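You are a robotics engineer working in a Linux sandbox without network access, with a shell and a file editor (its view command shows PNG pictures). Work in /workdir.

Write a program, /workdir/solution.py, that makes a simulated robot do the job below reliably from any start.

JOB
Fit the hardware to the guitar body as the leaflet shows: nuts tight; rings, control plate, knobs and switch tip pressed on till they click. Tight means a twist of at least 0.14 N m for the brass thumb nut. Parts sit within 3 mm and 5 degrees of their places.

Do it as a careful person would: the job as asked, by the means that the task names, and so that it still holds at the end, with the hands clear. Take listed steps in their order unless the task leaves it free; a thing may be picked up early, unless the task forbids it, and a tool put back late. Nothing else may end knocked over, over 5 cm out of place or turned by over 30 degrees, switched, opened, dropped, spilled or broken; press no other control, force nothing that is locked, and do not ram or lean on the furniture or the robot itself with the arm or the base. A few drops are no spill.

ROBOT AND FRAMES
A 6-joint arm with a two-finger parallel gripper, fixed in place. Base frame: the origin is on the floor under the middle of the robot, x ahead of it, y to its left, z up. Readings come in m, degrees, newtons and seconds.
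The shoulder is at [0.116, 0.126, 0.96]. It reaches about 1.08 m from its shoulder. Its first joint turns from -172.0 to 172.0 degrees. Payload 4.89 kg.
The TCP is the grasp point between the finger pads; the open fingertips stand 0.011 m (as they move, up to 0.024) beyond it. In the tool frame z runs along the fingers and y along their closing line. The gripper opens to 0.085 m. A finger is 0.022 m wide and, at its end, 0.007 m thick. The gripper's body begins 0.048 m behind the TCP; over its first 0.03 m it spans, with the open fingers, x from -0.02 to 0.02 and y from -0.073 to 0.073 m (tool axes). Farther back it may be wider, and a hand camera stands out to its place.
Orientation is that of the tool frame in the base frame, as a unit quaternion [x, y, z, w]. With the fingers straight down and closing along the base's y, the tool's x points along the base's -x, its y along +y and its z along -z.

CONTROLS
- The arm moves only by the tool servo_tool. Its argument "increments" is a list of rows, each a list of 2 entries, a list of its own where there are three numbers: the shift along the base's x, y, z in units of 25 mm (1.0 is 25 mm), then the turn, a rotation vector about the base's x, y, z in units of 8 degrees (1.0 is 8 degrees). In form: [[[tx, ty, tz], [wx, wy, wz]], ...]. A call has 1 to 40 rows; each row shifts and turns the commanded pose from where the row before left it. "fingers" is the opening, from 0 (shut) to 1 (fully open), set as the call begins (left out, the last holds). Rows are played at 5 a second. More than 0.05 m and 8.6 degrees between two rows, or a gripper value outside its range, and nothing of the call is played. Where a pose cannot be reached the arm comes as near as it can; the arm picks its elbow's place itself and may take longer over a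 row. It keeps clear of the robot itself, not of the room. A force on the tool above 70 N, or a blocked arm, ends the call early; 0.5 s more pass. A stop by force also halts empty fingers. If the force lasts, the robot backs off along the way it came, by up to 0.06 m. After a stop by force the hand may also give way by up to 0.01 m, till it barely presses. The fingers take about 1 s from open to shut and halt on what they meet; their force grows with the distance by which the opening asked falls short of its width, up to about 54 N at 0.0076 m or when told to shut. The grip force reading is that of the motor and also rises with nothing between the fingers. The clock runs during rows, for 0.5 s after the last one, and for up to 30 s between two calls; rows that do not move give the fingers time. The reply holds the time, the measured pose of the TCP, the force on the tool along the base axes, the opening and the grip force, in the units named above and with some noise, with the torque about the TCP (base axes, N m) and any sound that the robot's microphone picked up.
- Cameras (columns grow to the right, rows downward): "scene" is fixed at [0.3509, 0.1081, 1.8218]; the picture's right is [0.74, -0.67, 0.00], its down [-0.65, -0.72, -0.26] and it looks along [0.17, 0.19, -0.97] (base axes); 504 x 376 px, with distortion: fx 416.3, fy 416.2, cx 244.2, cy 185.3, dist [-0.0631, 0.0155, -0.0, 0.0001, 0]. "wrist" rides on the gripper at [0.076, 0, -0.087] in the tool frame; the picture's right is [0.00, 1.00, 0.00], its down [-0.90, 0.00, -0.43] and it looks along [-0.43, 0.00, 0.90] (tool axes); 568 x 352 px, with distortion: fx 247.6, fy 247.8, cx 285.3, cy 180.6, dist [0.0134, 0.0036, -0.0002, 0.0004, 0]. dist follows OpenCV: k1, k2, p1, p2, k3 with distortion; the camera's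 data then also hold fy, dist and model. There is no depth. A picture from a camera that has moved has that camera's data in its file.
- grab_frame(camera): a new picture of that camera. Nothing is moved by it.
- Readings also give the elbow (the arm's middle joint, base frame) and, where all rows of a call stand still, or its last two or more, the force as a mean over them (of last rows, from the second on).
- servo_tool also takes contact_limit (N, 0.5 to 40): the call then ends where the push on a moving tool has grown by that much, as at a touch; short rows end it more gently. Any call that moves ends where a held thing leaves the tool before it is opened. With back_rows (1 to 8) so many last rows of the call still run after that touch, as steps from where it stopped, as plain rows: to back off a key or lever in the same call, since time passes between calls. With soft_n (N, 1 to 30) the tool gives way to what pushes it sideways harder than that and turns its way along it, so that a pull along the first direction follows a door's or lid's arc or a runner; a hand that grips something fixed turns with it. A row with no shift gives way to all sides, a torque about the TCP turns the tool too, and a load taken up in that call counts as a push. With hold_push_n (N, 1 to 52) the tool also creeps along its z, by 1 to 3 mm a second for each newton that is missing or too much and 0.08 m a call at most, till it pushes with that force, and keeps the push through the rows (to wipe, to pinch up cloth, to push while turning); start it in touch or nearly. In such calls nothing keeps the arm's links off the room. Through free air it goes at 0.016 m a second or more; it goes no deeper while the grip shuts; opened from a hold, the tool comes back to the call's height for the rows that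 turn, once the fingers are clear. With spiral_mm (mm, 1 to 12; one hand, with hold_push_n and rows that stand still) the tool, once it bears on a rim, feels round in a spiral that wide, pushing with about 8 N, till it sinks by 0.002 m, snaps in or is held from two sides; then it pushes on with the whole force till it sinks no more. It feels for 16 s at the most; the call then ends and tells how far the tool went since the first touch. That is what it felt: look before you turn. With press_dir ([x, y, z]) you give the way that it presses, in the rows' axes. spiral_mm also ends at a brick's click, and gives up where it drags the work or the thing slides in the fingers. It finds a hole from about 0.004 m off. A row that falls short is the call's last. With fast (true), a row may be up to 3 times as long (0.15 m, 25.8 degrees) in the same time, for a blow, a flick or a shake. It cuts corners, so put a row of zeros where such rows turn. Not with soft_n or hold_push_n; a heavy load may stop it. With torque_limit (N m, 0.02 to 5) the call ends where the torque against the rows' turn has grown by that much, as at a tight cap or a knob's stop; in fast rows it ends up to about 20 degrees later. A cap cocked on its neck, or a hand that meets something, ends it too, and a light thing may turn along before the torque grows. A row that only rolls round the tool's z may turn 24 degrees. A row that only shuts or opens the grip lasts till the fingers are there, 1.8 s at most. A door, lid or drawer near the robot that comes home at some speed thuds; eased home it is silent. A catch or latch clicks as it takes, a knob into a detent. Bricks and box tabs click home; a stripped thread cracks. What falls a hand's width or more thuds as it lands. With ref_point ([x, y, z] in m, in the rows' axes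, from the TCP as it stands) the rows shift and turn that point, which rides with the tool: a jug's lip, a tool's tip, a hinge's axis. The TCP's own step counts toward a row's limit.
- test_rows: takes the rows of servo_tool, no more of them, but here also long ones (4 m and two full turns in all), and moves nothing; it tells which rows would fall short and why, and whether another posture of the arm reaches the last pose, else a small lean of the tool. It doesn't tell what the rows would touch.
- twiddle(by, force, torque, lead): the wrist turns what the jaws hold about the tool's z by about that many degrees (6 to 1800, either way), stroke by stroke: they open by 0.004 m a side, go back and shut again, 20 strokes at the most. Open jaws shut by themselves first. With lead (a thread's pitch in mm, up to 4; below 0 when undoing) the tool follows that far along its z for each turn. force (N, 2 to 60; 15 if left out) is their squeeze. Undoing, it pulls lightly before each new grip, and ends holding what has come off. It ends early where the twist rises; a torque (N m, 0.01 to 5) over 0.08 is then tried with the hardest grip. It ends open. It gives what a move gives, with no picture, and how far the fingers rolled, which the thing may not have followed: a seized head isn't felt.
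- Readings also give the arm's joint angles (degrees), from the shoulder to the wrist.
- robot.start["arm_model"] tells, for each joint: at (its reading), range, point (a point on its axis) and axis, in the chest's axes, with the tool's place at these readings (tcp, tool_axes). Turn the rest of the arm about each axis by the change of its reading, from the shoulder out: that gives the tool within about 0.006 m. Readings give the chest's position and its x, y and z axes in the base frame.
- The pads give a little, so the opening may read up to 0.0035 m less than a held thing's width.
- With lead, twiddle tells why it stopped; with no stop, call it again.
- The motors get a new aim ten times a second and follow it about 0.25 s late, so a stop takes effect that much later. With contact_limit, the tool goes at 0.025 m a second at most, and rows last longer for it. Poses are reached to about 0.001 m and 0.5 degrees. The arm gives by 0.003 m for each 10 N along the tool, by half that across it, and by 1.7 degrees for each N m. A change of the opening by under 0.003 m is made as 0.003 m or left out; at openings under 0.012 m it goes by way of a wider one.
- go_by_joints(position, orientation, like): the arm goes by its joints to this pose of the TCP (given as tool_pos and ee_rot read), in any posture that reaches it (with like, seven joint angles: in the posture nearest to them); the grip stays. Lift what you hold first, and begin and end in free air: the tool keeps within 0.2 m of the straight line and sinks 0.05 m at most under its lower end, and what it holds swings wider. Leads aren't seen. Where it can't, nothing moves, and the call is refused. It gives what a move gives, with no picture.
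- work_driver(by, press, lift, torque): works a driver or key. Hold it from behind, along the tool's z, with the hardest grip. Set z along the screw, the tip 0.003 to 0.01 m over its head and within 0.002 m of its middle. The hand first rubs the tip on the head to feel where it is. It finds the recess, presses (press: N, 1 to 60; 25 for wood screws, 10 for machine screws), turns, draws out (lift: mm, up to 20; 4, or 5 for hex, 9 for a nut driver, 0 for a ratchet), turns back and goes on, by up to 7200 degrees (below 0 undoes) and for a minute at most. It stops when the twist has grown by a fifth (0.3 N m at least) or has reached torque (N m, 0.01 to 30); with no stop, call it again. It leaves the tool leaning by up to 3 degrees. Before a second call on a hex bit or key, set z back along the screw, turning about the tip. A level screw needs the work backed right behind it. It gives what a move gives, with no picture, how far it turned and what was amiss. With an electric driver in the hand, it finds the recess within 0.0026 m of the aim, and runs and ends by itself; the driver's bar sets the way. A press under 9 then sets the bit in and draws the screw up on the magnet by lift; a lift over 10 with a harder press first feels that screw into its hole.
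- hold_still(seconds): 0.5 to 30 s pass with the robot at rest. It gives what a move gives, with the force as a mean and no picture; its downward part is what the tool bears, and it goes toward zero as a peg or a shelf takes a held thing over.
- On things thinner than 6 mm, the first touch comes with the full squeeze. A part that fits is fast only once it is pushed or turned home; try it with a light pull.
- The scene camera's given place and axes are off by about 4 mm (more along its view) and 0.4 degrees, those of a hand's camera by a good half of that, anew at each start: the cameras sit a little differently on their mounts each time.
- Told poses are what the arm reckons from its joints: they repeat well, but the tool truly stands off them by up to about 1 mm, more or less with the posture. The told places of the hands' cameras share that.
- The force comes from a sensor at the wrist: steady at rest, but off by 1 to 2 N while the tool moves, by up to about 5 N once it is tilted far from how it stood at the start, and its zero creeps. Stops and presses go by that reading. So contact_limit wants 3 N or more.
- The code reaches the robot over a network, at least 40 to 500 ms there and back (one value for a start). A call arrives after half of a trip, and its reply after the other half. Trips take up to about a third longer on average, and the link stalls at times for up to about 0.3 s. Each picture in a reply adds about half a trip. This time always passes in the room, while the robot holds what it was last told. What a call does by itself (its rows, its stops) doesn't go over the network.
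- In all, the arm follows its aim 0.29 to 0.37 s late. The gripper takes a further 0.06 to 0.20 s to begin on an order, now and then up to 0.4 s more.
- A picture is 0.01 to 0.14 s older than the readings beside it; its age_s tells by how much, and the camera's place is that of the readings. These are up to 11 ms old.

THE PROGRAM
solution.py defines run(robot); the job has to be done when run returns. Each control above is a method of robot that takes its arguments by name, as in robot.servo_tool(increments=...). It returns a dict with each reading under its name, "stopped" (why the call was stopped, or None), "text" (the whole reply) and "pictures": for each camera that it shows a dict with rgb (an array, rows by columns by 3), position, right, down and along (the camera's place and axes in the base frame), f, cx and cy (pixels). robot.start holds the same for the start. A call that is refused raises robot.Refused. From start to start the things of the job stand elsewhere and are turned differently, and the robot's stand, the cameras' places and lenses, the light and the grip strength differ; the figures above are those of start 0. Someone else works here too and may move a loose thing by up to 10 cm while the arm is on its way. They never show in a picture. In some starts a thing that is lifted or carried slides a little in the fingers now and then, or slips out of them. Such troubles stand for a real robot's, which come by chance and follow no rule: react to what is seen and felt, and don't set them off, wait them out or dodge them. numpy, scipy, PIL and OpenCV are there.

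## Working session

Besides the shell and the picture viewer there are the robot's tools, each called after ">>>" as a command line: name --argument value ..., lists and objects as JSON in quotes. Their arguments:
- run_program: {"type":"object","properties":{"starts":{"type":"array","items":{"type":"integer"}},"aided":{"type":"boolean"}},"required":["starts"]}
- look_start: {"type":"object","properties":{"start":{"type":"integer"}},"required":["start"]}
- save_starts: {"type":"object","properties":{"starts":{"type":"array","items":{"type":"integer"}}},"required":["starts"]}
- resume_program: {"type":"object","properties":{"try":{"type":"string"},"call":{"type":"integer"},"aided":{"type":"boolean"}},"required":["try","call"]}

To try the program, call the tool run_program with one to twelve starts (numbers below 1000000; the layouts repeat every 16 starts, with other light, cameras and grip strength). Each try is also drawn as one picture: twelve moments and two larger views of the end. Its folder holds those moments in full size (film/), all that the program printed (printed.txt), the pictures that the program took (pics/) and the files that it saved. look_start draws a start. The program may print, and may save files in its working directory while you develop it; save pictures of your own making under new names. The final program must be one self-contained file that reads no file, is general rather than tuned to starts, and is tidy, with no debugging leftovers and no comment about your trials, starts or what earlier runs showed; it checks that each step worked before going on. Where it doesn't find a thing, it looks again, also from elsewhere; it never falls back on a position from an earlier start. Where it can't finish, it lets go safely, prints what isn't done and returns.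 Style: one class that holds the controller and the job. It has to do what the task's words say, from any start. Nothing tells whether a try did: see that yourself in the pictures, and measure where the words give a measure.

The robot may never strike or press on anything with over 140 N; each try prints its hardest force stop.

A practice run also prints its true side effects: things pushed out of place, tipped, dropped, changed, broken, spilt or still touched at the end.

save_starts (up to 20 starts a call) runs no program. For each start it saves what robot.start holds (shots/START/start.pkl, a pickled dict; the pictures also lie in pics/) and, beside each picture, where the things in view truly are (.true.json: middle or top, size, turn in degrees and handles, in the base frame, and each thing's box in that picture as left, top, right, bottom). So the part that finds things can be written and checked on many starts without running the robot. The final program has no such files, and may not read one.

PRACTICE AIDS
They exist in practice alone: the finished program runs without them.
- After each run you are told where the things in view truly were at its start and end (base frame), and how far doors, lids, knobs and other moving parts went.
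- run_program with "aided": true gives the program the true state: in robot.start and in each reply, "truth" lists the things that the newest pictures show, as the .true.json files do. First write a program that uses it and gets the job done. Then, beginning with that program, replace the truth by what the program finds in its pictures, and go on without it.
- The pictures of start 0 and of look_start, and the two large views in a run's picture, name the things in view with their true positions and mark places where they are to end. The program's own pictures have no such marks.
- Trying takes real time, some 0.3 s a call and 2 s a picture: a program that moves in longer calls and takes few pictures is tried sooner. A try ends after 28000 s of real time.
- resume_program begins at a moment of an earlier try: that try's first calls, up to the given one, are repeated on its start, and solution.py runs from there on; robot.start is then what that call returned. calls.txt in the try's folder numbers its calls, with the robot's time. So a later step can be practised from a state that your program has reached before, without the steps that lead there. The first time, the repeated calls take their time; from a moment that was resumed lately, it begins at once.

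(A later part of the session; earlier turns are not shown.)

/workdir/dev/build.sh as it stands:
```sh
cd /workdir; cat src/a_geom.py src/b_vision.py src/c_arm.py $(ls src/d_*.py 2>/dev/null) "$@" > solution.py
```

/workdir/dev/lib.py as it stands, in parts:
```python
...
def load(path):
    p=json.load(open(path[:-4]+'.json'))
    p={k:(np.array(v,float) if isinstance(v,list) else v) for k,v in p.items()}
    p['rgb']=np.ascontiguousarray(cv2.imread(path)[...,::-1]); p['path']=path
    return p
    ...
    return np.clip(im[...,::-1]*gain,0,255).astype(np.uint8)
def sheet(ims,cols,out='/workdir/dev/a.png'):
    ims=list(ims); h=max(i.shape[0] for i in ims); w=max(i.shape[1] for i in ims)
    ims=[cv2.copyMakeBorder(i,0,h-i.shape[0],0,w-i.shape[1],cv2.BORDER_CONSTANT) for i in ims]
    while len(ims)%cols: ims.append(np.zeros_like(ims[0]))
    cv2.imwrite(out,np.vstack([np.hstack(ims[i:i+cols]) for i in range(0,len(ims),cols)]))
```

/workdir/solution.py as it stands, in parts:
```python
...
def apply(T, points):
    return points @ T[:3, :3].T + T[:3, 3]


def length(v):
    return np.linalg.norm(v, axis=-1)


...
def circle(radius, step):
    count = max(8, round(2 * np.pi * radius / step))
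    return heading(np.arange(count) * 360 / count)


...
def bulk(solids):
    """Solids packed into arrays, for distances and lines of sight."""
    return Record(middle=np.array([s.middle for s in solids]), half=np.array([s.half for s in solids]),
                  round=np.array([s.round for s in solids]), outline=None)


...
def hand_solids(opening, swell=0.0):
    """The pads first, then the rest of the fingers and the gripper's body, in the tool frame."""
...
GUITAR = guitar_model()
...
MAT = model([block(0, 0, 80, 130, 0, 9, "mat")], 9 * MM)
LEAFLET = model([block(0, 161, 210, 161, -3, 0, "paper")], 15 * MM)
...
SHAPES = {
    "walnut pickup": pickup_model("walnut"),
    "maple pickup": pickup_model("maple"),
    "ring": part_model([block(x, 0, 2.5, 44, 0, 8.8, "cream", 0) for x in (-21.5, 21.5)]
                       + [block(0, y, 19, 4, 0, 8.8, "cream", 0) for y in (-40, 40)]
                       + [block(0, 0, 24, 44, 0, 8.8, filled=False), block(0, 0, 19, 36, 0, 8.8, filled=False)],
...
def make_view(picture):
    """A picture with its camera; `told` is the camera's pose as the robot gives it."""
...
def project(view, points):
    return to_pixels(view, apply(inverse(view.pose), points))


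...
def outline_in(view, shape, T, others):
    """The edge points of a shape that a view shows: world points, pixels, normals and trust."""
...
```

>>> run_program --starts '[127]'

```text
start 127: the program ran to its end; ended at 1556 s after 612 calls; force stops 0; side effects: none; picture: runs/014_start127/film.png
truly, at the start (base frame, m): guitar body middle [0.589, 0.441, 0.773], turned -45.0 degrees; maple pickup middle [0.848, 0.24, 0.762], turned 139.0 degrees; walnut pickup middle [0.867, 0.149, 0.762], turned -136.0 degrees; bridge middle [0.366, 0.705, 0.756], turned -45.0 degrees; tailpiece middle [0.395, 0.67, 0.755], turned -45.0 degrees; pickup ring middle [0.717, 0.169, 0.753], turned -52.0 degrees; pickup ring middle [0.766, 0.106, 0.753], turned -52.0 degrees; brass thumb nut middle [0.445, 0.616, 0.755], turned -176.0 degrees; brass thumb nut middle [0.462, 0.752, 0.746], turned -22.0 degrees; control plate middle [0.329, 0.605, 0.764], turned -45.0 degrees; wooden knob middle [0.252, 0.515, 0.748], turned -5.0 degrees; wooden knob middle [0.322, 0.539, 0.757], turned 113.0 degrees; switch tip middle [0.332, 0.477, 0.746], turned -153.0 degrees; hardware board middle [0.346, 0.622, 0.744], turned -45.0 degrees
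truly, at the end (base frame, m): guitar body middle [0.589, 0.439, 0.773], turned -44.0 degrees; maple pickup middle [0.636, 0.396, 0.781], turned 136.0 degrees; walnut pickup middle [0.583, 0.448, 0.781], turned 136.0 degrees; bridge middle [0.546, 0.484, 0.791], turned -44.0 degrees; tailpiece middle [0.512, 0.516, 0.788], turned -44.0 degrees; pickup ring middle [0.636, 0.395, 0.785], turned -44.0 degrees; pickup ring middle [0.583, 0.447, 0.785], turned -44.0 degrees; brass thumb nut middle [0.483, 0.488, 0.8], turned 160.0 degrees; brass thumb nut middle [0.54, 0.546, 0.8], turned -31.0 degrees; control plate middle [0.476, 0.417, 0.784], turned -44.0 degrees; wooden knob middle [0.45, 0.442, 0.793], turned -36.0 degrees; wooden knob middle [0.476, 0.417, 0.793], turned -76.0 degrees; switch tip middle [0.502, 0.392, 0.794], turned 87.0 degrees; hardware board middle [0.346, 0.622, 0.744], turned -45.0 degrees; guitar leaflet middle [0.783, 0.632, 0.873], turned -48.0 degrees
[440] HUNT switch tip 1
[564] inspect knob False 0.03 [-1.1, -0.3, 0.8, 0.0, -0.1, 0.0]
knob: the knob is not in its place
Not done: []
[612] end t1556 cpu 123
```

```bash
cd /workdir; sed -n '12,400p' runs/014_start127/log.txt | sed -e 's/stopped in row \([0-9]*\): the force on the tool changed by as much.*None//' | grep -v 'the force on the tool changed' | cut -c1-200
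```

```text
[25 t45] ==== fill walnut pickup
[29 t85]    cand walnut pickup ['0.75 [0.867, 0.15, 0.762] t0', '0.26 [0.879, 0.161, 0.762] t0']
[29 t85] pick walnut [0.867, 0.15, 0.762] t0 c15 w70+12 tilt 0/0 tip [0.0, 0.0, 13.5] 
[32 t94]    lower [402.1, -15.0, 34.6] -> [401.9, -14.0, 2.0] free F [-0.7, 0.4, -0.1]
[38 t102]    picked w69.9 scores [0.74, 0.75] moved [0.1, 0.2, -0.0, -0.0, -0.0, 0.1]
[38 t102] insert walnut pickup
[40 t107]    inhand [-0.4, 0.7, 0.5] [-0.1, -0.5, 0.1] [0.66, 0.65, 0.21, 0.66, 0.35, 0.33, 0.24] w69.9
[40 t107]    guitar [0.0, -0.2, 0.0, 0.0, -0.0, -0.1] [0.61]
[42 t109]    inhand [0.2, -0.0, -0.1] [-0.1, 0.6, 0.1] [0.66, 0.6, 0.16, 0.65, 0.44, 0.32, 0.25] w69.9
[42 t109]    guitar [-0.0, 0.2, -0.0, 0.0, -0.0, -0.0] [0.61]
[48 t120]    lower [0.2, -0.2, 1.8, -0.1, -0.1] -> [0.9, 0.4, -12.0, 0.1, 0.1] touch F [0.1, -0.4, 2.0]
[54 t130]    guitar [-0.2, -0.1, 0.1, -0.0, 0.0, 0.1] [0.56]
[54 t130] inspect walnut pickup True 0.73 [-0.3, 0.3, 0.8, -0.2, -0.0, 0.1]
[54 t130] done  cpu 4
[54 t130] ==== fill maple pickup
[58 t138]    cand maple pickup ['0.58 [0.848, 0.241, 0.762] t0', '0.21 [0.86, 0.231, 0.762] t0']
[58 t138] pick maple  [0.848, 0.241, 0.762] t0 c15 w70+12 tilt 0/0 tip [0.0, 0.0, 13.5] 
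[61 t149]    lower [324.6, 37.5, 34.2] -> [326.0, 38.1, 1.6] free F [0.5, -0.3, 1.4]
[64 t154]    picked w69.9 scores [0.65, 0.58] moved [0.3, 0.1, -0.0, 0.0, -0.0, -0.0]
[64 t154] insert maple pickup
[66 t158]    inhand [-0.5, 0.6, 0.2] [-0.1, 0.2, 0.1] [0.63, 0.59, 0.21, 0.62, 0.39, 0.25, 0.24] w69.9
[66 t158]    guitar [0.2, 0.3, 0.0, 0.0, 0.0, -0.0] [0.5]
[68 t160]    inhand [-0.0, 0.1, 0.1] [-0.1, 0.1, 0.0] [0.64, 0.6, 0.17, 0.61, 0.41, 0.24, 0.25] w69.9
[68 t160]    guitar [0.4, -0.2, 0.0, -0.0, -0.0, 0.0] [0.47]
[75 t172]    lower [0.0, -0.7, 2.4, 0.0, -0.1] -> [0.5, -0.2, -11.8, 0.0, -0.1] touch F [2.0, -0.0, 2.5]
[82 t184]    guitar [-0.5, -0.4, 0.0, -0.0, 0.0, 0.0] [0.51]
[82 t184] inspect maple pickup True 0.63 [0.0, 0.1, 0.6, 0.6, -0.1, 0.0]
[82 t184] done  cpu 4
[82 t184] ==== fill ring
[86 t191]    cand ring ['0.93 [0.767, 0.108, 0.753] t0', '0.31 [0.717, 0.17, 0.753] t0']
[90 t200]    cand ring ['0.77 [0.766, 0.108, 0.754] t0', '0.72 [0.778, 0.204, 0.753] t0']
[90 t200] pick ring [0.766, 0.108, 0.754] t0 c13 w48+12 tilt 0/0 tip [0.0, 0.0, 1.3] 
[93 t209]    lower [360.4, -115.0, 27.5] -> [361.1, -114.6, -5.1] free F [1.1, -0.2, 1.7]
[100 t218]    picked w48.1 scores [0.94, 0.77] moved [-0.2, -0.0, -0.0, 0.0, -0.0, -0.0]
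[100 t218] insert ring
[102 t223]    inhand [0.1, 0.8, 0.1] [-0.1, -0.3, 0.1] [0.74, 0.73, 0.31, 0.31, 0.25, 0.3, 0.15] w48.1
[102 t223]    guitar [0.0, 0.2, 0.0, -0.0, 0.0, 0.0] [0.59]
[104 t225]    inhand [-0.0, 0.0, -0.0] [-0.0, 0.0, 0.0] [0.8, 0.79, 0.38, 0.31, 0.32, 0.34, 0.17] w48.1
[104 t225]    guitar [0.2, -0.0, -0.0, -0.0, 0.0, -0.0] [0.56]
[111 t237]    lower [0.1, 0.4, 15.1, 0.2, -0.3] -> [-0.1, 0.3, 1.4, 0.2, -0.3] free F [0.4, -0.4, 0.6]
[117 t248]    guitar [-0.1, 0.2, -0.0, -0.0, 0.0, 0.0] [0.54]
[117 t248] inspect ring True 1.00 [0.4, 0.4, -0.4, -0.1, -0.1, -0.1]
[125 t261]    lower [-9.3, -0.0, 37.4] -> [-9.3, -0.3, 32.5] touch F [-0.2, -0.3, 0.8]
[126 t264]    reply None {'heard': 'snap'} tcp [-8.9, -0.1, 31.6] w39.1 F [-4.8, -3.5, 21.7]
[126 t264]    push {'hold_push_n': 25} [-8.9, -0.1, 31.6] F [-4.7, -3.4, 21.5]
[129 t267]    reply stopped in row 3: the held thing left the tool; the commanded pose is now the measured one {} tcp [-9.4, -0.9, 31.2] w41.2 F [0.9, 0.6, 3.4]
[131 t270] done snap cpu 5
[131 t270] ==== fill ring
[135 t278]    cand ring ['0.78 [0.779, 0.203, 0.753] t0', '0.17 [0.756, 0.185, 0.753] t0']
[139 t286]    cand ring ['0.83 [0.778, 0.203, 0.754] t0', '0.10 [0.752, 0.204, 0.753] t0']
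[139 t286] pick ring [0.778, 0.203, 0.754] t0 c13 w48+12 tilt 0/0 tip [0.0, 0.0, 1.3] 
[142 t296]    lower [301.6, -39.6, 27.5] -> [301.5, -38.5, -4.9] free F [0.3, 0.4, 0.3]
[149 t305]    picked w48.1 scores [0.94, 0.83] moved [-0.2, -0.4, -0.0, 0.0, -0.0, -0.0]
[149 t305] insert ring
[151 t308]    inhand [0.6, 0.8, 0.2] [-0.0, 0.0, 0.1] [0.7, 0.69, 0.3, 0.3, 0.26, 0.28, 0.17] w48.1
[151 t308]    guitar [-0.0, 0.0, -0.1, 0.0, 0.0, -0.1] [0.52]
[153 t310]    inhand [-0.0, 0.0, 0.0] [-0.0, 0.0, 0.0] [0.76, 0.76, 0.34, 0.31, 0.37, 0.32, 0.17] w48.1
[153 t310]    guitar [0.2, 0.2, 0.1, -0.0, 0.0, 0.1] [0.55]
[160 t323]    lower [0.0, -0.4, 15.0, -0.0, -0.4] -> [-0.0, -0.1, 1.4, -0.0, -0.4] free F [-1.0, -0.2, 3.3]
[168 t336]    guitar [0.0, -0.4, 0.0, -0.0, -0.0, 0.0] [0.5]
[168 t336] inspect ring True 0.96 [0.4, 0.5, -0.6, 0.1, -0.2, -0.4]
[176 t350]    lower [64.3, 0.7, 37.5] -> [64.2, 0.7, 32.7] touch F [0.0, 0.3, 0.8]
[177 t352]    push {'hold_push_n': 25} [64.2, 0.8, 32.5] F [-3.9, -2.2, 22.0]
[179 t356]    reply None {'heard': 'snap'} tcp [64.2, 0.5, 31.4] w40.0 F [-9.1, -4.6, 37.8]
[179 t356]    push {'hold_push_n': 40} [64.2, 0.5, 31.4] F [-8.9, -4.2, 37.6]
[181 t359]    reply stopped in row 3: the held thing left the tool; the commanded pose is now the measured one {} tcp [63.8, 0.4, 32.2] w36.0 F [-0.3, -1.0, 13.4]
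[183 t362] done snap cpu 5
[183 t362] ==== fill tailpiece
[187 t370]    cand tailpiece ['0.69 [0.395, 0.671, 0.755] t0', '0.20 [0.382, 0.652, 0.755] t0']
[187 t370] pick tailpi [0.395, 0.671, 0.755] t0 c10 w18+12 tilt 0/0 tip [0.0, 0.0, 1.5] 
[190 t378]    lower [-300.0, 25.2, 29.6] -> [-300.2, 25.5, -3.4] free F [0.0, 0.4, 0.4]
[197 t388]    picked w18.0 scores [0.67, 0.69] moved [-0.1, -0.1, -0.0, -0.0, -0.0, 0.1]
[197 t388] insert tailpiece
[199 t391]    inhand [0.4, 0.7, 0.5] [0.0, 0.2, 0.0] [0.7, 0.71, 0.55, 0.46, 0.38, 0.29, 0.25] w18.0
[199 t391]    guitar [-0.1, 0.4, -0.1, -0.0, -0.0, -0.0] [0.57]
[201 t392]    inhand [0.0, 0.0, 0.4] [0.0, -0.5, 0.0] [0.66, 0.65, 0.52, 0.37, 0.37, 0.27, 0.33] w18.0
[201 t392]    guitar [0.2, -0.0, -0.0, -0.0, -0.0, 0.0] [0.58]
[205 t403]    lower [-0.1, -0.0, 27.0, -0.2, -0.3] -> [0.0, 0.2, 1.3, 0.0, 0.1] touch F [-1.3, -0.7, 0.4]
[211 t414]    guitar [-0.2, -0.2, 0.0, 0.0, 0.0, -0.2] [0.56]
[211 t414] inspect tailpiece True 0.64 [0.6, -0.1, -0.2, 0.1, 0.3, 0.3]
[211 t414] done  cpu 3
[211 t414] ==== fill bridge
[215 t423]    cand bridge ['0.69 [0.366, 0.706, 0.756] t0', '0.41 [0.373, 0.713, 0.756] t0']
[215 t423] pick bridge [0.366, 0.706, 0.756] t0 c9 w14+12 tilt 0/0 tip [0.0, 0.0, 1.5] 
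[218 t432]    lower [-345.4, 29.4, 28.9] -> [-345.7, 28.9, -2.6] free F [-0.2, -0.1, 0.7]
[222 t438]    picked w13.9 scores [0.8, 0.69] moved [-0.1, 0.3, 0.0, 0.0, 0.0, 0.1]
[222 t438] insert bridge
[224 t441]    inhand [0.6, 0.8, 0.0] [0.0, -0.5, -0.0] [0.63, 0.57, 0.42, 0.43, 0.44, 0.33, 0.28] w13.9
[224 t441]    guitar [-0.0, 0.2, -0.0, -0.0, -0.0, 0.1] [0.58]
[226 t443]    inhand [0.1, -0.0, -0.1] [0.0, 0.1, 0.0] [0.63, 0.58, 0.43, 0.38, 0.42, 0.33, 0.34] w13.9
[226 t443]    guitar [-0.1, -0.2, -0.0, -0.0, -0.0, -0.0] [0.56]
[233 t456]    lower [0.2, -0.4, 19.9, -0.2, 0.0] -> [0.1, 0.0, 3.7, 0.1, 0.1] free F [-1.5, -0.3, 3.2]
[241 t470]    guitar [0.1, 0.0, 0.0, 0.0, 0.0, -0.1] [0.58]
[241 t470] inspect bridge True 0.60 [-0.1, -0.1, 0.4, -0.1, 0.5, -0.1]
[241 t470] done  cpu 4
[241 t470] ==== fill nut
[245 t479]    cand nut ['0.59 [0.445, 0.616, 0.755] t0', '0.04 [0.436, 0.588, 0.746] t0']
[245 t479] pick nut [0.445, 0.616, 0.755] t0 c6 w19+12 tilt 0/0 tip [0.0, 0.0, 3.5] 
[248 t485]    lower [-226.2, 20.6, 31.1] -> [-225.8, 21.0, -1.8] free F [-0.6, -0.0, 0.5]
[252 t491]    picked w20.0 scores [0.59, 0.59] moved [-0.2, -0.2, -0.0, 0.0, -0.0, 0.0]
[252 t491] insert nut
[254 t494]    inhand [0.3, 0.7, 0.1] [0.0, 2.0, -0.0] [0.46, 0.45, 0.18, 0.39, 0.46, 0.37, 0.29] w20.0
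[254 t494]    guitar [0.0, 0.4, -0.0, 0.0, 0.0, 0.1] [0.56]
[256 t496]    inhand [0.0, 0.1, 0.0] [0.0, 0.7, -0.0] [0.47, 0.47, 0.18, 0.41, 0.46, 0.4, 0.28] w20.0
[256 t496]    guitar [-0.3, -0.1, -0.1, 0.0, 0.0, -0.0] [0.54]
[261 t503]    lower [0.1, -0.0, 26.8, 0.0, 0.2] -> [-0.1, -0.5, 19.5, -0.1, 0.2] touch F [-0.9, -1.6, 0.8]
[267 t514]    guitar [0.6, -0.3, -0.0, -0.0, -0.0, 0.0] [0.53]
[267 t514] inspect nut True 0.50 [0.2, -0.1, -0.8, -1.9, -1.0, 0.0]
[275 t527]    lower [-110.5, -40.4, 60.6] -> [-109.7, -41.2, 47.8] free F [0.3, -0.4, 0.0]
[276 t591]    reply None {'fingers rolled': 1090.0, 'strokes': 7} tcp [-110.2, -41.7, 45.7] w29.6 F [0.1, 0.1, 1.1]
[277 t654]    reply None {'fingers rolled': 900.0, 'strokes': 6} tcp [-110.6, -42.3, 43.4] w29.6 F [0.6, 0.0, 0.6]
[278 t689]    reply the twist at the wrist rose to the torque asked for {'fingers rolled': 182.0, 'strokes': 4} tcp [-110.7, -41.7, 43.0] w28.4 F [-0.3, 0.0, 1.2]
[280 t692] done  cpu 2
[280 t692] ==== fill nut
[284 t700]    cand nut ['0.52 [0.462, 0.753, 0.746] t0', '0.22 [0.462, 0.75, 0.749] t89']
[284 t700] pick nut [0.462, 0.753, 0.746] t0 c6 w19+12 tilt 0/0 tip [0.0, 0.0, 3.5] 
[287 t707]    lower [-309.4, 130.2, 22.1] -> [-310.0, 129.9, -10.5] free F [-0.0, -1.1, -0.3]
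[290 t712]    picked w19.1 scores [0.52, 0.52] moved [0.3, -0.0, -0.0, -0.0, -0.0, 0.0]
[290 t712] insert nut
[292 t715]    inhand [0.5, 0.8, 0.2] [0.0, 0.9, 0.0] [0.39, 0.4, 0.32, 0.34, 0.43, 0.34, 0.28] w19.1
[292 t715]    guitar [-0.4, -0.2, -0.0, 0.0, -0.0, 0.0] [0.39]
[294 t717]    inhand [-0.1, 0.0, 0.2] [0.0, 2.2, -0.0] [0.44, 0.46, 0.16, 0.38, 0.44, 0.33, 0.28] w19.1
[294 t717]    guitar [-0.0, 0.3, -0.0, -0.0, -0.0, -0.1] [0.45]
[301 t727]    lower [0.1, 0.3, 27.7, -0.1, 0.0] -> [-0.1, -0.2, 23.9, -0.1, 0.0] touch F [-0.8, -0.0, -0.2]
[302 t744]    reply None {'the tool went since the first touch': [-0.0011, -0.0011, -0.0004]} tcp [-109.5, 38.6, 47.6] w18.3 F [-1.6, 0.3, 8.0]
[302 t744]    push {'hold_push_n': 12, 'spiral_mm': 2, 'press_dir': [0, 0, -1]} [-0.1, -1.7, 19.4, -0.4, -0.4] F [-1.4, 0.3, 7.7]
[306 t750]    lower [-0.1, -1.7, 19.4, -0.4, -0.1] -> [-0.1, -1.7, 19.4, -0.4, -0.1] free F [2.6, -1.1, 2.7]
[314 t763]    guitar [0.7, -0.9, 0.0, -0.0, -0.0, 0.4] [0.45]
[314 t763] inspect nut True 0.47 [-0.0, -0.1, -0.4, 0.1, -0.0, 0.0]
[322 t776]    lower [-110.1, 41.5, 60.8] -> [-109.2, 40.3, 47.0] free F [0.4, -0.4, 0.1]
[327 t848]    reply None {'fingers rolled': 1090.0, 'strokes': 7} tcp [-109.9, 40.1, 45.0] w29.9 F [0.2, 0.5, 0.9]
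[328 t911]    reply None {'fingers rolled': 900.0, 'strokes': 6} tcp [-109.7, 39.7, 44.0] w29.6 F [-0.1, 0.7, 0.7]
[329 t937]    reply the twist at the wrist rose to the torque asked for {'fingers rolled': 142.0, 'strokes': 3} tcp [-109.7, 40.2, 43.6] w28.4 F [0.1, -0.4, 1.6]
[331 t940] done  cpu 2
[331 t940] ==== fill control plate
[335 t948]    cand control plate ['0.80 [0.329, 0.606, 0.764] t0', '0.36 [0.342, 0.593, 0.764] t0']
[335 t948] pick contro [0.329, 0.606, 0.764] t0 c10 w30+12 tilt 0/0 tip [0.0, 0.0, 9.5] 
[338 t958]    lower [-302.8, -63.7, 36.7] -> [-301.7, -65.7, 3.4] free F [0.5, 0.0, 0.4]
[343 t965]    picked w29.9 scores [0.78, 0.8] moved [0.1, -0.3, -0.0, -0.0, -0.0, 0.0]
[343 t965] insert control plate
[345 t968]    inhand [-0.4, 0.8, 0.3] [-0.0, -0.3, -0.3] [0.66, 0.68, 0.5, 0.64, 0.54, 0.37, 0.12] w29.9
[345 t968]    guitar [-0.1, -0.4, 0.0, 0.0, 0.0, -0.1] [0.53]
[347 t970]    inhand [0.2, 0.0, -0.4] [-0.0, 0.4, -0.0] [0.62, 0.62, 0.46, 0.52, 0.55, 0.37, 0.17] w29.9
[347 t970]    guitar [0.1, 0.1, 0.0, 0.0, 0.0, 0.2] [0.5]
[354 t981]    lower [0.1, 1.0, 2.1, 0.1, -0.3] -> [0.1, 1.3, -0.6, 0.3, 0.0] touch F [-0.3, -0.4, 0.4]
[355 t987]    reply stopped in row 5: it sank and bears again, or is held from two sides; the commanded pose is now the measured o {'the tool went since the first touch': [-0.0014, 0.0004, -0.0086]} t
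[355 t987]    push {'hold_push_n': 12, 'spiral_mm': 2, 'press_dir': [0, 0, -1]} [1.0, -1.0, -9.3, -1.2, -0.2] F [-1.9, -1.7, 7.6]
[357 t990]    lower [1.1, -1.0, -7.7, -1.1, -0.3] -> [0.9, -1.3, -9.5, -1.2, -0.2] free F [-0.4, 0.3, 1.2]
[363 t1004]    guitar [0.0, 0.2, 0.0, -0.0, 0.0, -0.1] [0.54]
[363 t1004] inspect control plate True 0.75 [-0.1, 0.1, -1.4, -0.0, -0.9, 0.2]
[371 t1018]    lower [-66.3, -95.7, 50.5] -> [-66.6, -96.4, 27.7] touch F [-0.4, -0.5, 1.0]
[372 t1021]    reply None {'heard': 'snap'} tcp [-66.8, -96.1, 26.2] w16.8 F [-4.5, -2.9, 21.8]
[372 t1021]    push {'hold_push_n': 25} [-66.8, -96.1, 26.2] F [-4.2, -3.4, 21.3]
[377 t1028] done snap cpu 5
[377 t1028] ==== fill switch tip
[383 t1047]    cand switch tip ['0.47 [0.333, 0.476, 0.746] t89', '0.28 [0.333, 0.478, 0.749] t34']
[383 t1047] pick switch [0.333, 0.476, 0.746] t89 c61 w12+12 tilt 10/80 tip [-2.9, 0.0, 15.3] 
[386 t1057]    lower [-198.2, -158.0, 21.6] -> [-198.8, -158.7, -10.5] free F [0.1, 0.2, -0.2]
[393 t1066]    picked w11.3 scores [0.46, 0.47] moved [0.0, -0.2, -0.4, 0.1, -0.0, 0.0]
[393 t1066] set_down [-152.0, -98.0, 0.0] [0.0, 0.0, 1.0]
[395 t1071]    inhand [-0.1, 0.6, -0.1] [0.0, 1.3, 0.0] [0.19, 0.19, 0.07, 0.1, 0.14, 0.08, 0.11] w11.3
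[397 t1075]    lower [-122.6, -3.2, 5.5, -0.1, 0.0] -> [-122.2, -2.7, 2.0, -0.1, 0.0] touch F [-0.8, 0.2, 0.0]
[399 t1078] staged snap cpu 5
[399 t1078] ==== fill switch tip
[403 t1088]    cand switch tip ['0.43 [0.414, 0.478, 0.789] t179', '0.21 [0.413, 0.48, 0.786] t89']
[403 t1088] pick switch [0.414, 0.478, 0.789] t179 c47 w12+12 tilt 80/10 tip [-2.5, 0.0, 3.6] 
[406 t1099]    lower [-169.5, -85.4, 55.3] -> [-170.7, -85.9, 20.2] free F [-1.2, -0.4, -0.4]
[409 t1104]    picked w11.6 scores [0.51, 0.53] moved [-0.4, -0.6, -0.0, 0.0, -0.0, 0.0]
[409 t1104] set_down [-242.5, -75.3, -25.0] [1.0, 0.0, 0.0]
[411 t1112]    inhand [0.1, 0.5, 0.1] [0.0, 0.7, 0.0] [0.31, 0.11, 0.11, 0.17, 0.26, 0.13, 0.16] w11.6
[413 t1116]    lower [-211.9, 20.1, -18.8, 100.5, -42.4] -> [-212.7, 21.0, -25.0, 100.0, -42.1] touch F [0.5, 0.1, 0.6]
[415 t1120] staged snap cpu 4
[415 t1120] ==== fill switch tip
[421 t1137]    cand switch tip ['0.62 [0.364, 0.549, 0.755] t89', '0.01 [0.403, 0.554, 0.75] t62']
[421 t1137] pick switch [0.364, 0.549, 0.755] t89 c60 w12+12 tilt 10/80 tip [-2.9, 0.0, 15.3] 
[424 t1148]    lower [-228.1, -88.7, 30.3] -> [-231.3, -89.2, -1.5] free F [0.4, 0.9, -0.5]
[430 t1156]    picked w11.3 scores [0.52, 0.62] moved [0.0, -0.1, -0.1, -0.0, 0.0, 0.0]
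[430 t1156] set_down [-168.0, -54.0, 0.0] [0.0, 0.0, 1.0]
[432 t1162]    inhand [-0.0, 0.7, -0.2] [-0.0, -0.8, -0.0] [0.18, 0.17, 0.04, 0.19, 0.11, 0.09, 0.11] w11.3
[434 t1166]    lower [-138.2, 40.2, 5.6, -0.1, 0.4] -> [-138.3, 41.2, -0.6, -0.1, 0.4] touch F [0.0, -0.6, -0.2]
[436 t1170] staged snap cpu 2
[436 t1170] ==== fill switch tip
[440 t1180]    cand switch tip ['0.28 [0.433, 0.521, 0.789] t0', '0.19 [0.43, 0.522, 0.787] t88']
[440 t1180] HUNT switch tip 1
[444 t1214]    cand switch tip ['0.35 [0.433, 0.521, 0.789] t0', '0.22 [0.432, 0.521, 0.79] t154']
[448 t1227]    cand switch tip ['0.29 [0.432, 0.52, 0.789] t0', '0.20 [0.431, 0.524, 0.786] t90']
[448 t1227] pick switch [0.432, 0.52, 0.789] t0 c6 w12+12 tilt 0/0 tip [0.0, 0.0, 2.0] 
[451 t1238]    lower [-168.4, -55.4, 60.6] -> [-168.6, -53.4, 28.5] free F [-1.1, -0.7, -5.3]
[454 t1243]    picked w11.9 scores [0.27, 0.31] moved [0.0, 0.0, 0.0, 0.0, 0.0, -0.0]
[454 t1243] insert switch tip
[456 t1245]    inhand [0.4, 0.4, 0.1] [-0.0, 0.2, 0.0] [0.18, 0.16, 0.05, 0.17, 0.13, 0.08, 0.09] w11.9
[456 t1245]    guitar [-0.6, 0.1, 0.0, 0.0, 0.0, -0.1] [0.44]
[458 t1247]    inhand [0.0, 0.1, -0.1] [-0.0, 0.4, 0.0] [0.18, 0.2, 0.09, 0.16, 0.14, 0.07, 0.16] w11.9
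[458 t1247]    guitar [0.2, -0.3, 0.0, 0.0, 0.0, -0.1] [0.45]
[465 t1259]    lower [0.3, 1.0, 21.2, 0.2, 0.3] -> [0.4, -0.2, 10.8, 0.2, 0.3] touch F [-0.2, -0.3, 0.2]
[471 t1270]    guitar [0.2, 0.4, 0.0, 0.0, 0.0, 0.2] [0.5]
[471 t1270] inspect switch tip True 0.34 [0.1, -0.6, 0.8, -0.2, 0.5, -0.0]
[479 t1282]    lower [-30.5, -96.4, 57.3] -> [-30.5, -96.1, 52.9] touch F [-0.1, 0.5, 0.3]
[480 t1285]    reply None {'heard': 'snap'} tcp [-30.3, -96.0, 46.6] w0.0 F [-4.1, -2.1, 19.9]
[480 t1285]    push {'hold_push_n': 25} [-30.3, -96.0, 46.6] F [-4.2, -2.0, 19.4]
[485 t1292] done snap cpu 33
[485 t1292] ==== fill knob
[489 t1302]    cand knob ['0.42 [0.253, 0.517, 0.747] t4', '0.12 [0.251, 0.516, 0.749] t89']
[489 t1302] pick knob [0.253, 0.517, 0.747] t4 c9 w19+12 tilt 1/5 tip [-4.4, 0.0, 1.1] 
[492 t1310]    lower [-293.7, -188.2, 19.8] -> [-294.6, -187.9, -13.3] free F [0.1, -0.2, 0.6]
[495 t1315]    picked w18.3 scores [0.44, 0.49] moved [-0.2, -0.4, -0.0, 0.0, -0.0, 0.0]
[495 t1315] insert knob
[497 t1318]    inhand [-1.2, 0.8, 2.9] [-0.0, -0.0, 0.0] [0.2, 0.25, 0.16, 0.14, 0.16, 0.18, 0.13] w18.3
[497 t1318]    guitar [-0.5, -0.6, -0.0, -0.0, 0.0, -0.2] [0.47]
[499 t1319]    inhand [-0.1, 0.2, 0.1] [-0.0, 0.1, 0.0] [0.28, 0.27, 0.06, 0.22, 0.22, 0.2, 0.17] w18.3
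[499 t1319]    guitar [0.9, -0.1, 0.0, -0.0, -0.0, 0.0] [0.48]
[503 t1326]    lower [0.2, -0.3, 18.9, -0.3, -0.1] -> [0.9, 0.1, 13.6, -0.3, -0.1] touch F [0.1, 0.3, 0.5]
[504 t1333]    reply stopped in row 5: it sank and bears again, or is held from two sides; the commanded pose is now the measured o {'the tool went since the first touch': [0.0014, 0.0014, -0.0091]} t
[504 t1333]    push {'hold_push_n': 12, 'spiral_mm': 2, 'press_dir': [0, 0, -1]} [0.2, 2.4, 4.7, 0.9, -0.0] F [-1.2, 0.4, 7.5]
[506 t1336]    lower [0.2, 2.4, 6.7, 0.9, -0.0] -> [0.2, 2.4, 6.7, 0.9, -0.0] free F [-0.4, -0.4, -0.7]
[512 t1347]    guitar [-0.2, -0.1, -0.0, -0.0, 0.0, -0.0] [0.46]
[512 t1347] inspect knob True 0.53 [0.4, -0.0, -2.1, -2.9, 0.2, -0.0]
[520 t1360]    lower [-101.7, -97.4, 52.6] -> [-102.1, -96.7, 45.4] free F [-0.5, 0.3, 3.7]
[521 t1362]    reply None {'heard': 'snap'} tcp [-102.3, -96.4, 44.1] w0.0 F [-4.4, -2.9, 22.2]
[521 t1362]    push {'hold_push_n': 25} [-102.3, -96.4, 44.1] F [-4.8, -3.5, 21.5]
[526 t1369] done snap cpu 3
[526 t1369] ==== fill knob
[530 t1379]    cand knob ['0.40 [0.323, 0.54, 0.755] t8', '0.18 [0.323, 0.538, 0.758] t89']
[530 t1379] pick knob [0.323, 0.54, 0.755] t8 c10 w19+12 tilt 4/5 tip [-7.0, 0.0, 1.8] 
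[533 t1386]    lower [-256.1, -122.5, 29.5] -> [-256.6, -123.1, -3.3] free F [-0.2, -0.2, 0.2]
[540 t1396]    picked w18.3 scores [0.56, 0.54] moved [0.1, 0.1, 0.0, 0.0, -0.0, 0.1]
[540 t1396] insert knob
[542 t1399]    inhand [-2.4, 0.6, 2.5] [0.0, -2.2, -0.0] [0.24, 0.29, 0.05, 0.25, 0.18, 0.22, 0.11] w18.3
[542 t1399]    guitar [-0.2, 0.5, -0.0, -0.0, 0.0, 0.1] [0.49]
[544 t1401]    inhand [-0.2, 0.3, 0.3] [0.0, -0.6, -0.0] [0.31, 0.31, 0.08, 0.24, 0.23, 0.21, 0.18] w18.3
[544 t1401]    guitar [0.2, -0.2, 0.0, -0.0, 0.0, 0.1] [0.47]
[551 t1412]    lower [-0.0, -0.8, 18.5, 0.4, 0.1] -> [-0.1, -1.0, 13.2, 0.4, 0.1] touch F [-0.4, -0.5, 0.8]
[552 t1429]    reply None {'the tool went since the first touch': [-0.0027, 0.0016, -0.0008]} tcp [-71.0, -108.4, 41.4] w17.7 F [-0.7, -1.1, 8.5]
[552 t1429]    push {'hold_push_n': 12, 'spiral_mm': 2, 'press_dir': [0, 0, -1]} [-3.0, -1.6, 12.1, -0.0, 0.1] F [-1.5, -1.7, 8.0]
[555 t1433]    lower [-3.6, -1.2, 12.2, 0.5, 0.1] -> [-3.7, -1.3, 12.2, 0.5, 0.1] touch F [-0.3, -0.8, 0.2]
[556 t1451]    reply stopped in row 5: it sank and bears again, or is held from two sides; the commanded pose is now the measured o {'the tool went since the first touch': [-0.0063, -0.0028, -0.0138]}
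[556 t1451]    push {'hold_push_n': 12, 'spiral_mm': 4, 'press_dir': [0, 0, -1]} [-6.8, -7.4, -1.8, 1.8, 0.5] F [-1.7, -1.4, 7.8]
[558 t1455]    lower [-6.9, -7.3, 0.4, 1.7, 0.7] -> [-6.9, -7.7, 6.5, 1.7, 0.7] free F [-0.0, 0.2, -0.3]
[564 t1466]    guitar [0.2, 0.3, 0.0, -0.0, 0.0, 0.0] [0.5]
[564 t1466] inspect knob False 0.03 [-1.1, -0.3, 0.8, 0.0, -0.1, 0.0]
[564 t1466] TROUBLE the knob is not in its place
[566 t1469] ==== fill knob
[570 t1478]    cand knob ['0.39 [0.463, 0.415, 0.788] t0', '0.12 [0.462, 0.414, 0.789] t90']
[570 t1478] pick knob [0.463, 0.415, 0.788] t0 c8 w19+12 tilt 0/0 tip [-2.5, 0.0, 2.5] 
[573 t1487]    lower [-70.7, -106.1, 62.3] -> [-70.9, -109.1, 28.2] free F [-0.3, 0.0, 0.5]
[580 t1497]    picked w18.3 scores [0.44, 0.39] moved [-0.1, -1.3, 0.0, -0.0, 0.0, 0.0]
[580 t1497] insert knob
[582 t1502]    inhand [-2.4, 0.1, -0.2] [0.0, 7.1, -0.0] [0.15, 0.04, 0.05, 0.19, 0.2, 0.12, 0.1] w18.3
[582 t1502]    guitar [-0.1, -0.5, -0.0, 0.0, 0.0, -0.0] [0.45]
[584 t1504]    inhand [-2.4, 0.8, 2.6] [-0.0, -1.0, 0.0] [0.24, 0.28, 0.05, 0.2, 0.18, 0.21, 0.15] w18.3
[584 t1504]    guitar [-0.2, 0.1, 0.0, -0.0, 0.0, 0.1] [0.5]
[588 t1511]    lower [0.5, 0.2, 19.1, 0.2, 0.2] -> [0.7, 0.1, 12.9, 0.1, 0.2] touch F [0.3, -0.4, 0.9]
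[589 t1518]    reply stopped in row 5: it sank and bears again, or is held from two sides; the commanded pose is now the measured o {'the tool went since the first touch': [0.0026, 0.0021, -0.0109]} t
[589 t1518]    push {'hold_push_n': 12, 'spiral_mm': 2, 'press_dir': [0, 0, -1]} [1.3, 3.4, 1.9, 0.3, -0.0] F [-0.8, -0.9, 7.6]
[591 t1520]    lower [1.0, 3.5, 5.2, 0.2, -0.1] -> [1.0, 3.4, 6.0, 0.2, -0.1] free F [-0.5, 0.8, 0.3]
[597 t1532]    guitar [0.4, 0.1, 0.0, -0.0, 0.0, 0.1] [0.48]
[597 t1532] inspect knob True 0.59 [0.5, -0.1, -1.9, -2.9, -0.0, -0.0]
[605 t1544]    lower [-65.9, -96.3, 52.2] -> [-65.9, -96.0, 45.9] free F [0.0, -0.4, 3.2]
[606 t1547]    reply None {'heard': 'snap'} tcp [-65.7, -96.0, 44.2] w0.0 F [-3.2, -2.4, 22.2]
[606 t1547]    push {'hold_push_n': 25} [-65.7, -96.0, 44.2] F [-3.8, -3.2, 21.5]
[611 t1554] done snap cpu 3
[612 t1556] end t1556 cpu 123
```

View /workdir/runs/014_start127/film.png

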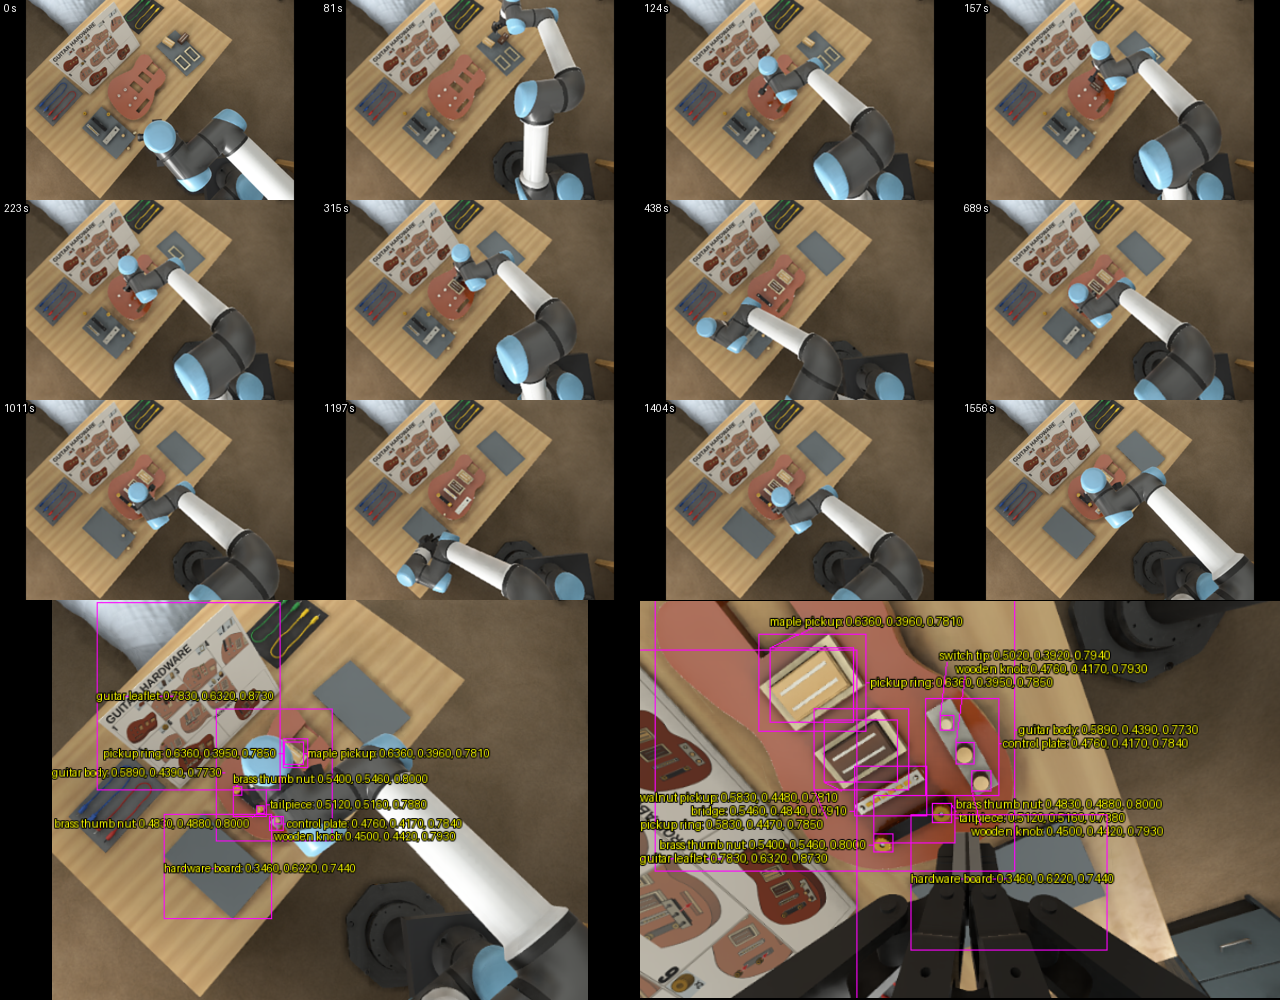

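```bash
cd /workdir/dev; cat > runs.py <<'E'
import sys,pickle,glob,os; sys.path[:0]=['/workdir/dev','/workdir']
from lib import *
from solution import *
ALL=dict(SHAPES,guitar=GUITAR,mat=MAT,leaflet=LEAFLET)
def rundir(r): return sorted(glob.glob(f'/workdir/runs/*{r}*'))[-1]
def views(r):
    d=rundir(r); out={}
    for e in pickle.load(open(d+'/views.pkl','rb')):
        f=d+'/pics/%03d_wrist.png'%e['call']
        if os.path.exists(f): out[e['call']]=(f,e)
    class D(dict):
        def __missing__(s,k):
            f,e=out[k]; p=load(f); v=make_view(p); v.pose=e['pose']; v.table=e['tone']; v.hand=[(bulk(hand_solids(e['opening'])),e['tool'])]
            v.e=e; v.p=p; v.things=[(ALL[n],T) for n,T in e['things']]; s[k]=v; return v
    D.calls=sorted(out); return D()
def show(v,centre,items=(),size=70,scale=5,gain=1.0,text=None,others=()):
    u=project(v,np.array(centre)[None])[0]; M=np.array([[scale,0,size*scale/2-u[0]*scale],[0,scale,size*scale/2-u[1]*scale]])
    im=cv2.warpAffine(v.p['rgb'],M,(int(size*scale),int(size*scale)),flags=cv2.INTER_CUBIC); im=np.ascontiguousarray(np.clip(im[...,::-1]*gain,0,255).astype(np.uint8))
    for S,T in items:
        for q in outline_in(v,S,T,others)[1]: cv2.circle(im,tuple(np.round(M@[*q,1]).astype(int)),1,(0,255,0),-1)
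    if text is not None: cv2.putText(im,str(text),(3,14),0,.5,(0,255,255),1)
    return im
def thing(v,name,near=None):
    c=[T for n,T in v.e['things'] if n==name]
    return c[0] if near is None else min(c,key=lambda T:length(T[:3,3]-near))
E
cat > t1.py <<'E'
from runs import *
V=views('014_'); print(V.calls[-60:])
ims=[]
K=SHAPES['knob']; S=SHAPES['switch tip']
for c in (379,381,383,395,401,403,438,440,456,458):
    v=V[c]; T=v.e['held'][1] if v.e['held'] else thing(v,'switch tip')
    ims.append(show(v,apply(T,S.centre),[],size=60,text=c))
for c in (487,489,497,499,528,530,542,544,595,597):
    v=V[c]; T=v.e['held'][1] if v.e['held'] else thing(v,'knob',np.array([.25,.515,.74]) if c<500 else np.array([.322,.539,.75]) if c<550 else np.array([.476,.417,.79]))
    ims.append(show(v,apply(T,K.centre),[],size=60,text=c))
sheet(ims,5)
E
python3 t1.py
```

```text
[3, 9, 11, 19, 21, 23, 52, 82, 84, 215, 241, 282, 292, 379, 381, 442, 448, 450, 458, 469, 471, 491, 497, 499, 595]Traceback (most recent call last):
  File "/workdir/dev/t1.py", line 6, in <module>
    v=V[c]; T=v.e['held'][1] if v.e['held'] else thing(v,'switch tip')
      ~^^^
  File "/workdir/dev/runs.py", line 13, in __missing__
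    f,e=out[k]; p=load(f); v=make_view(p); v.pose=e['pose']; v.table=e['tone']; v.hand=[(bulk(hand_solids(e['opening'])),e['tool'])]
        ~~~^^^
KeyError: 383
```

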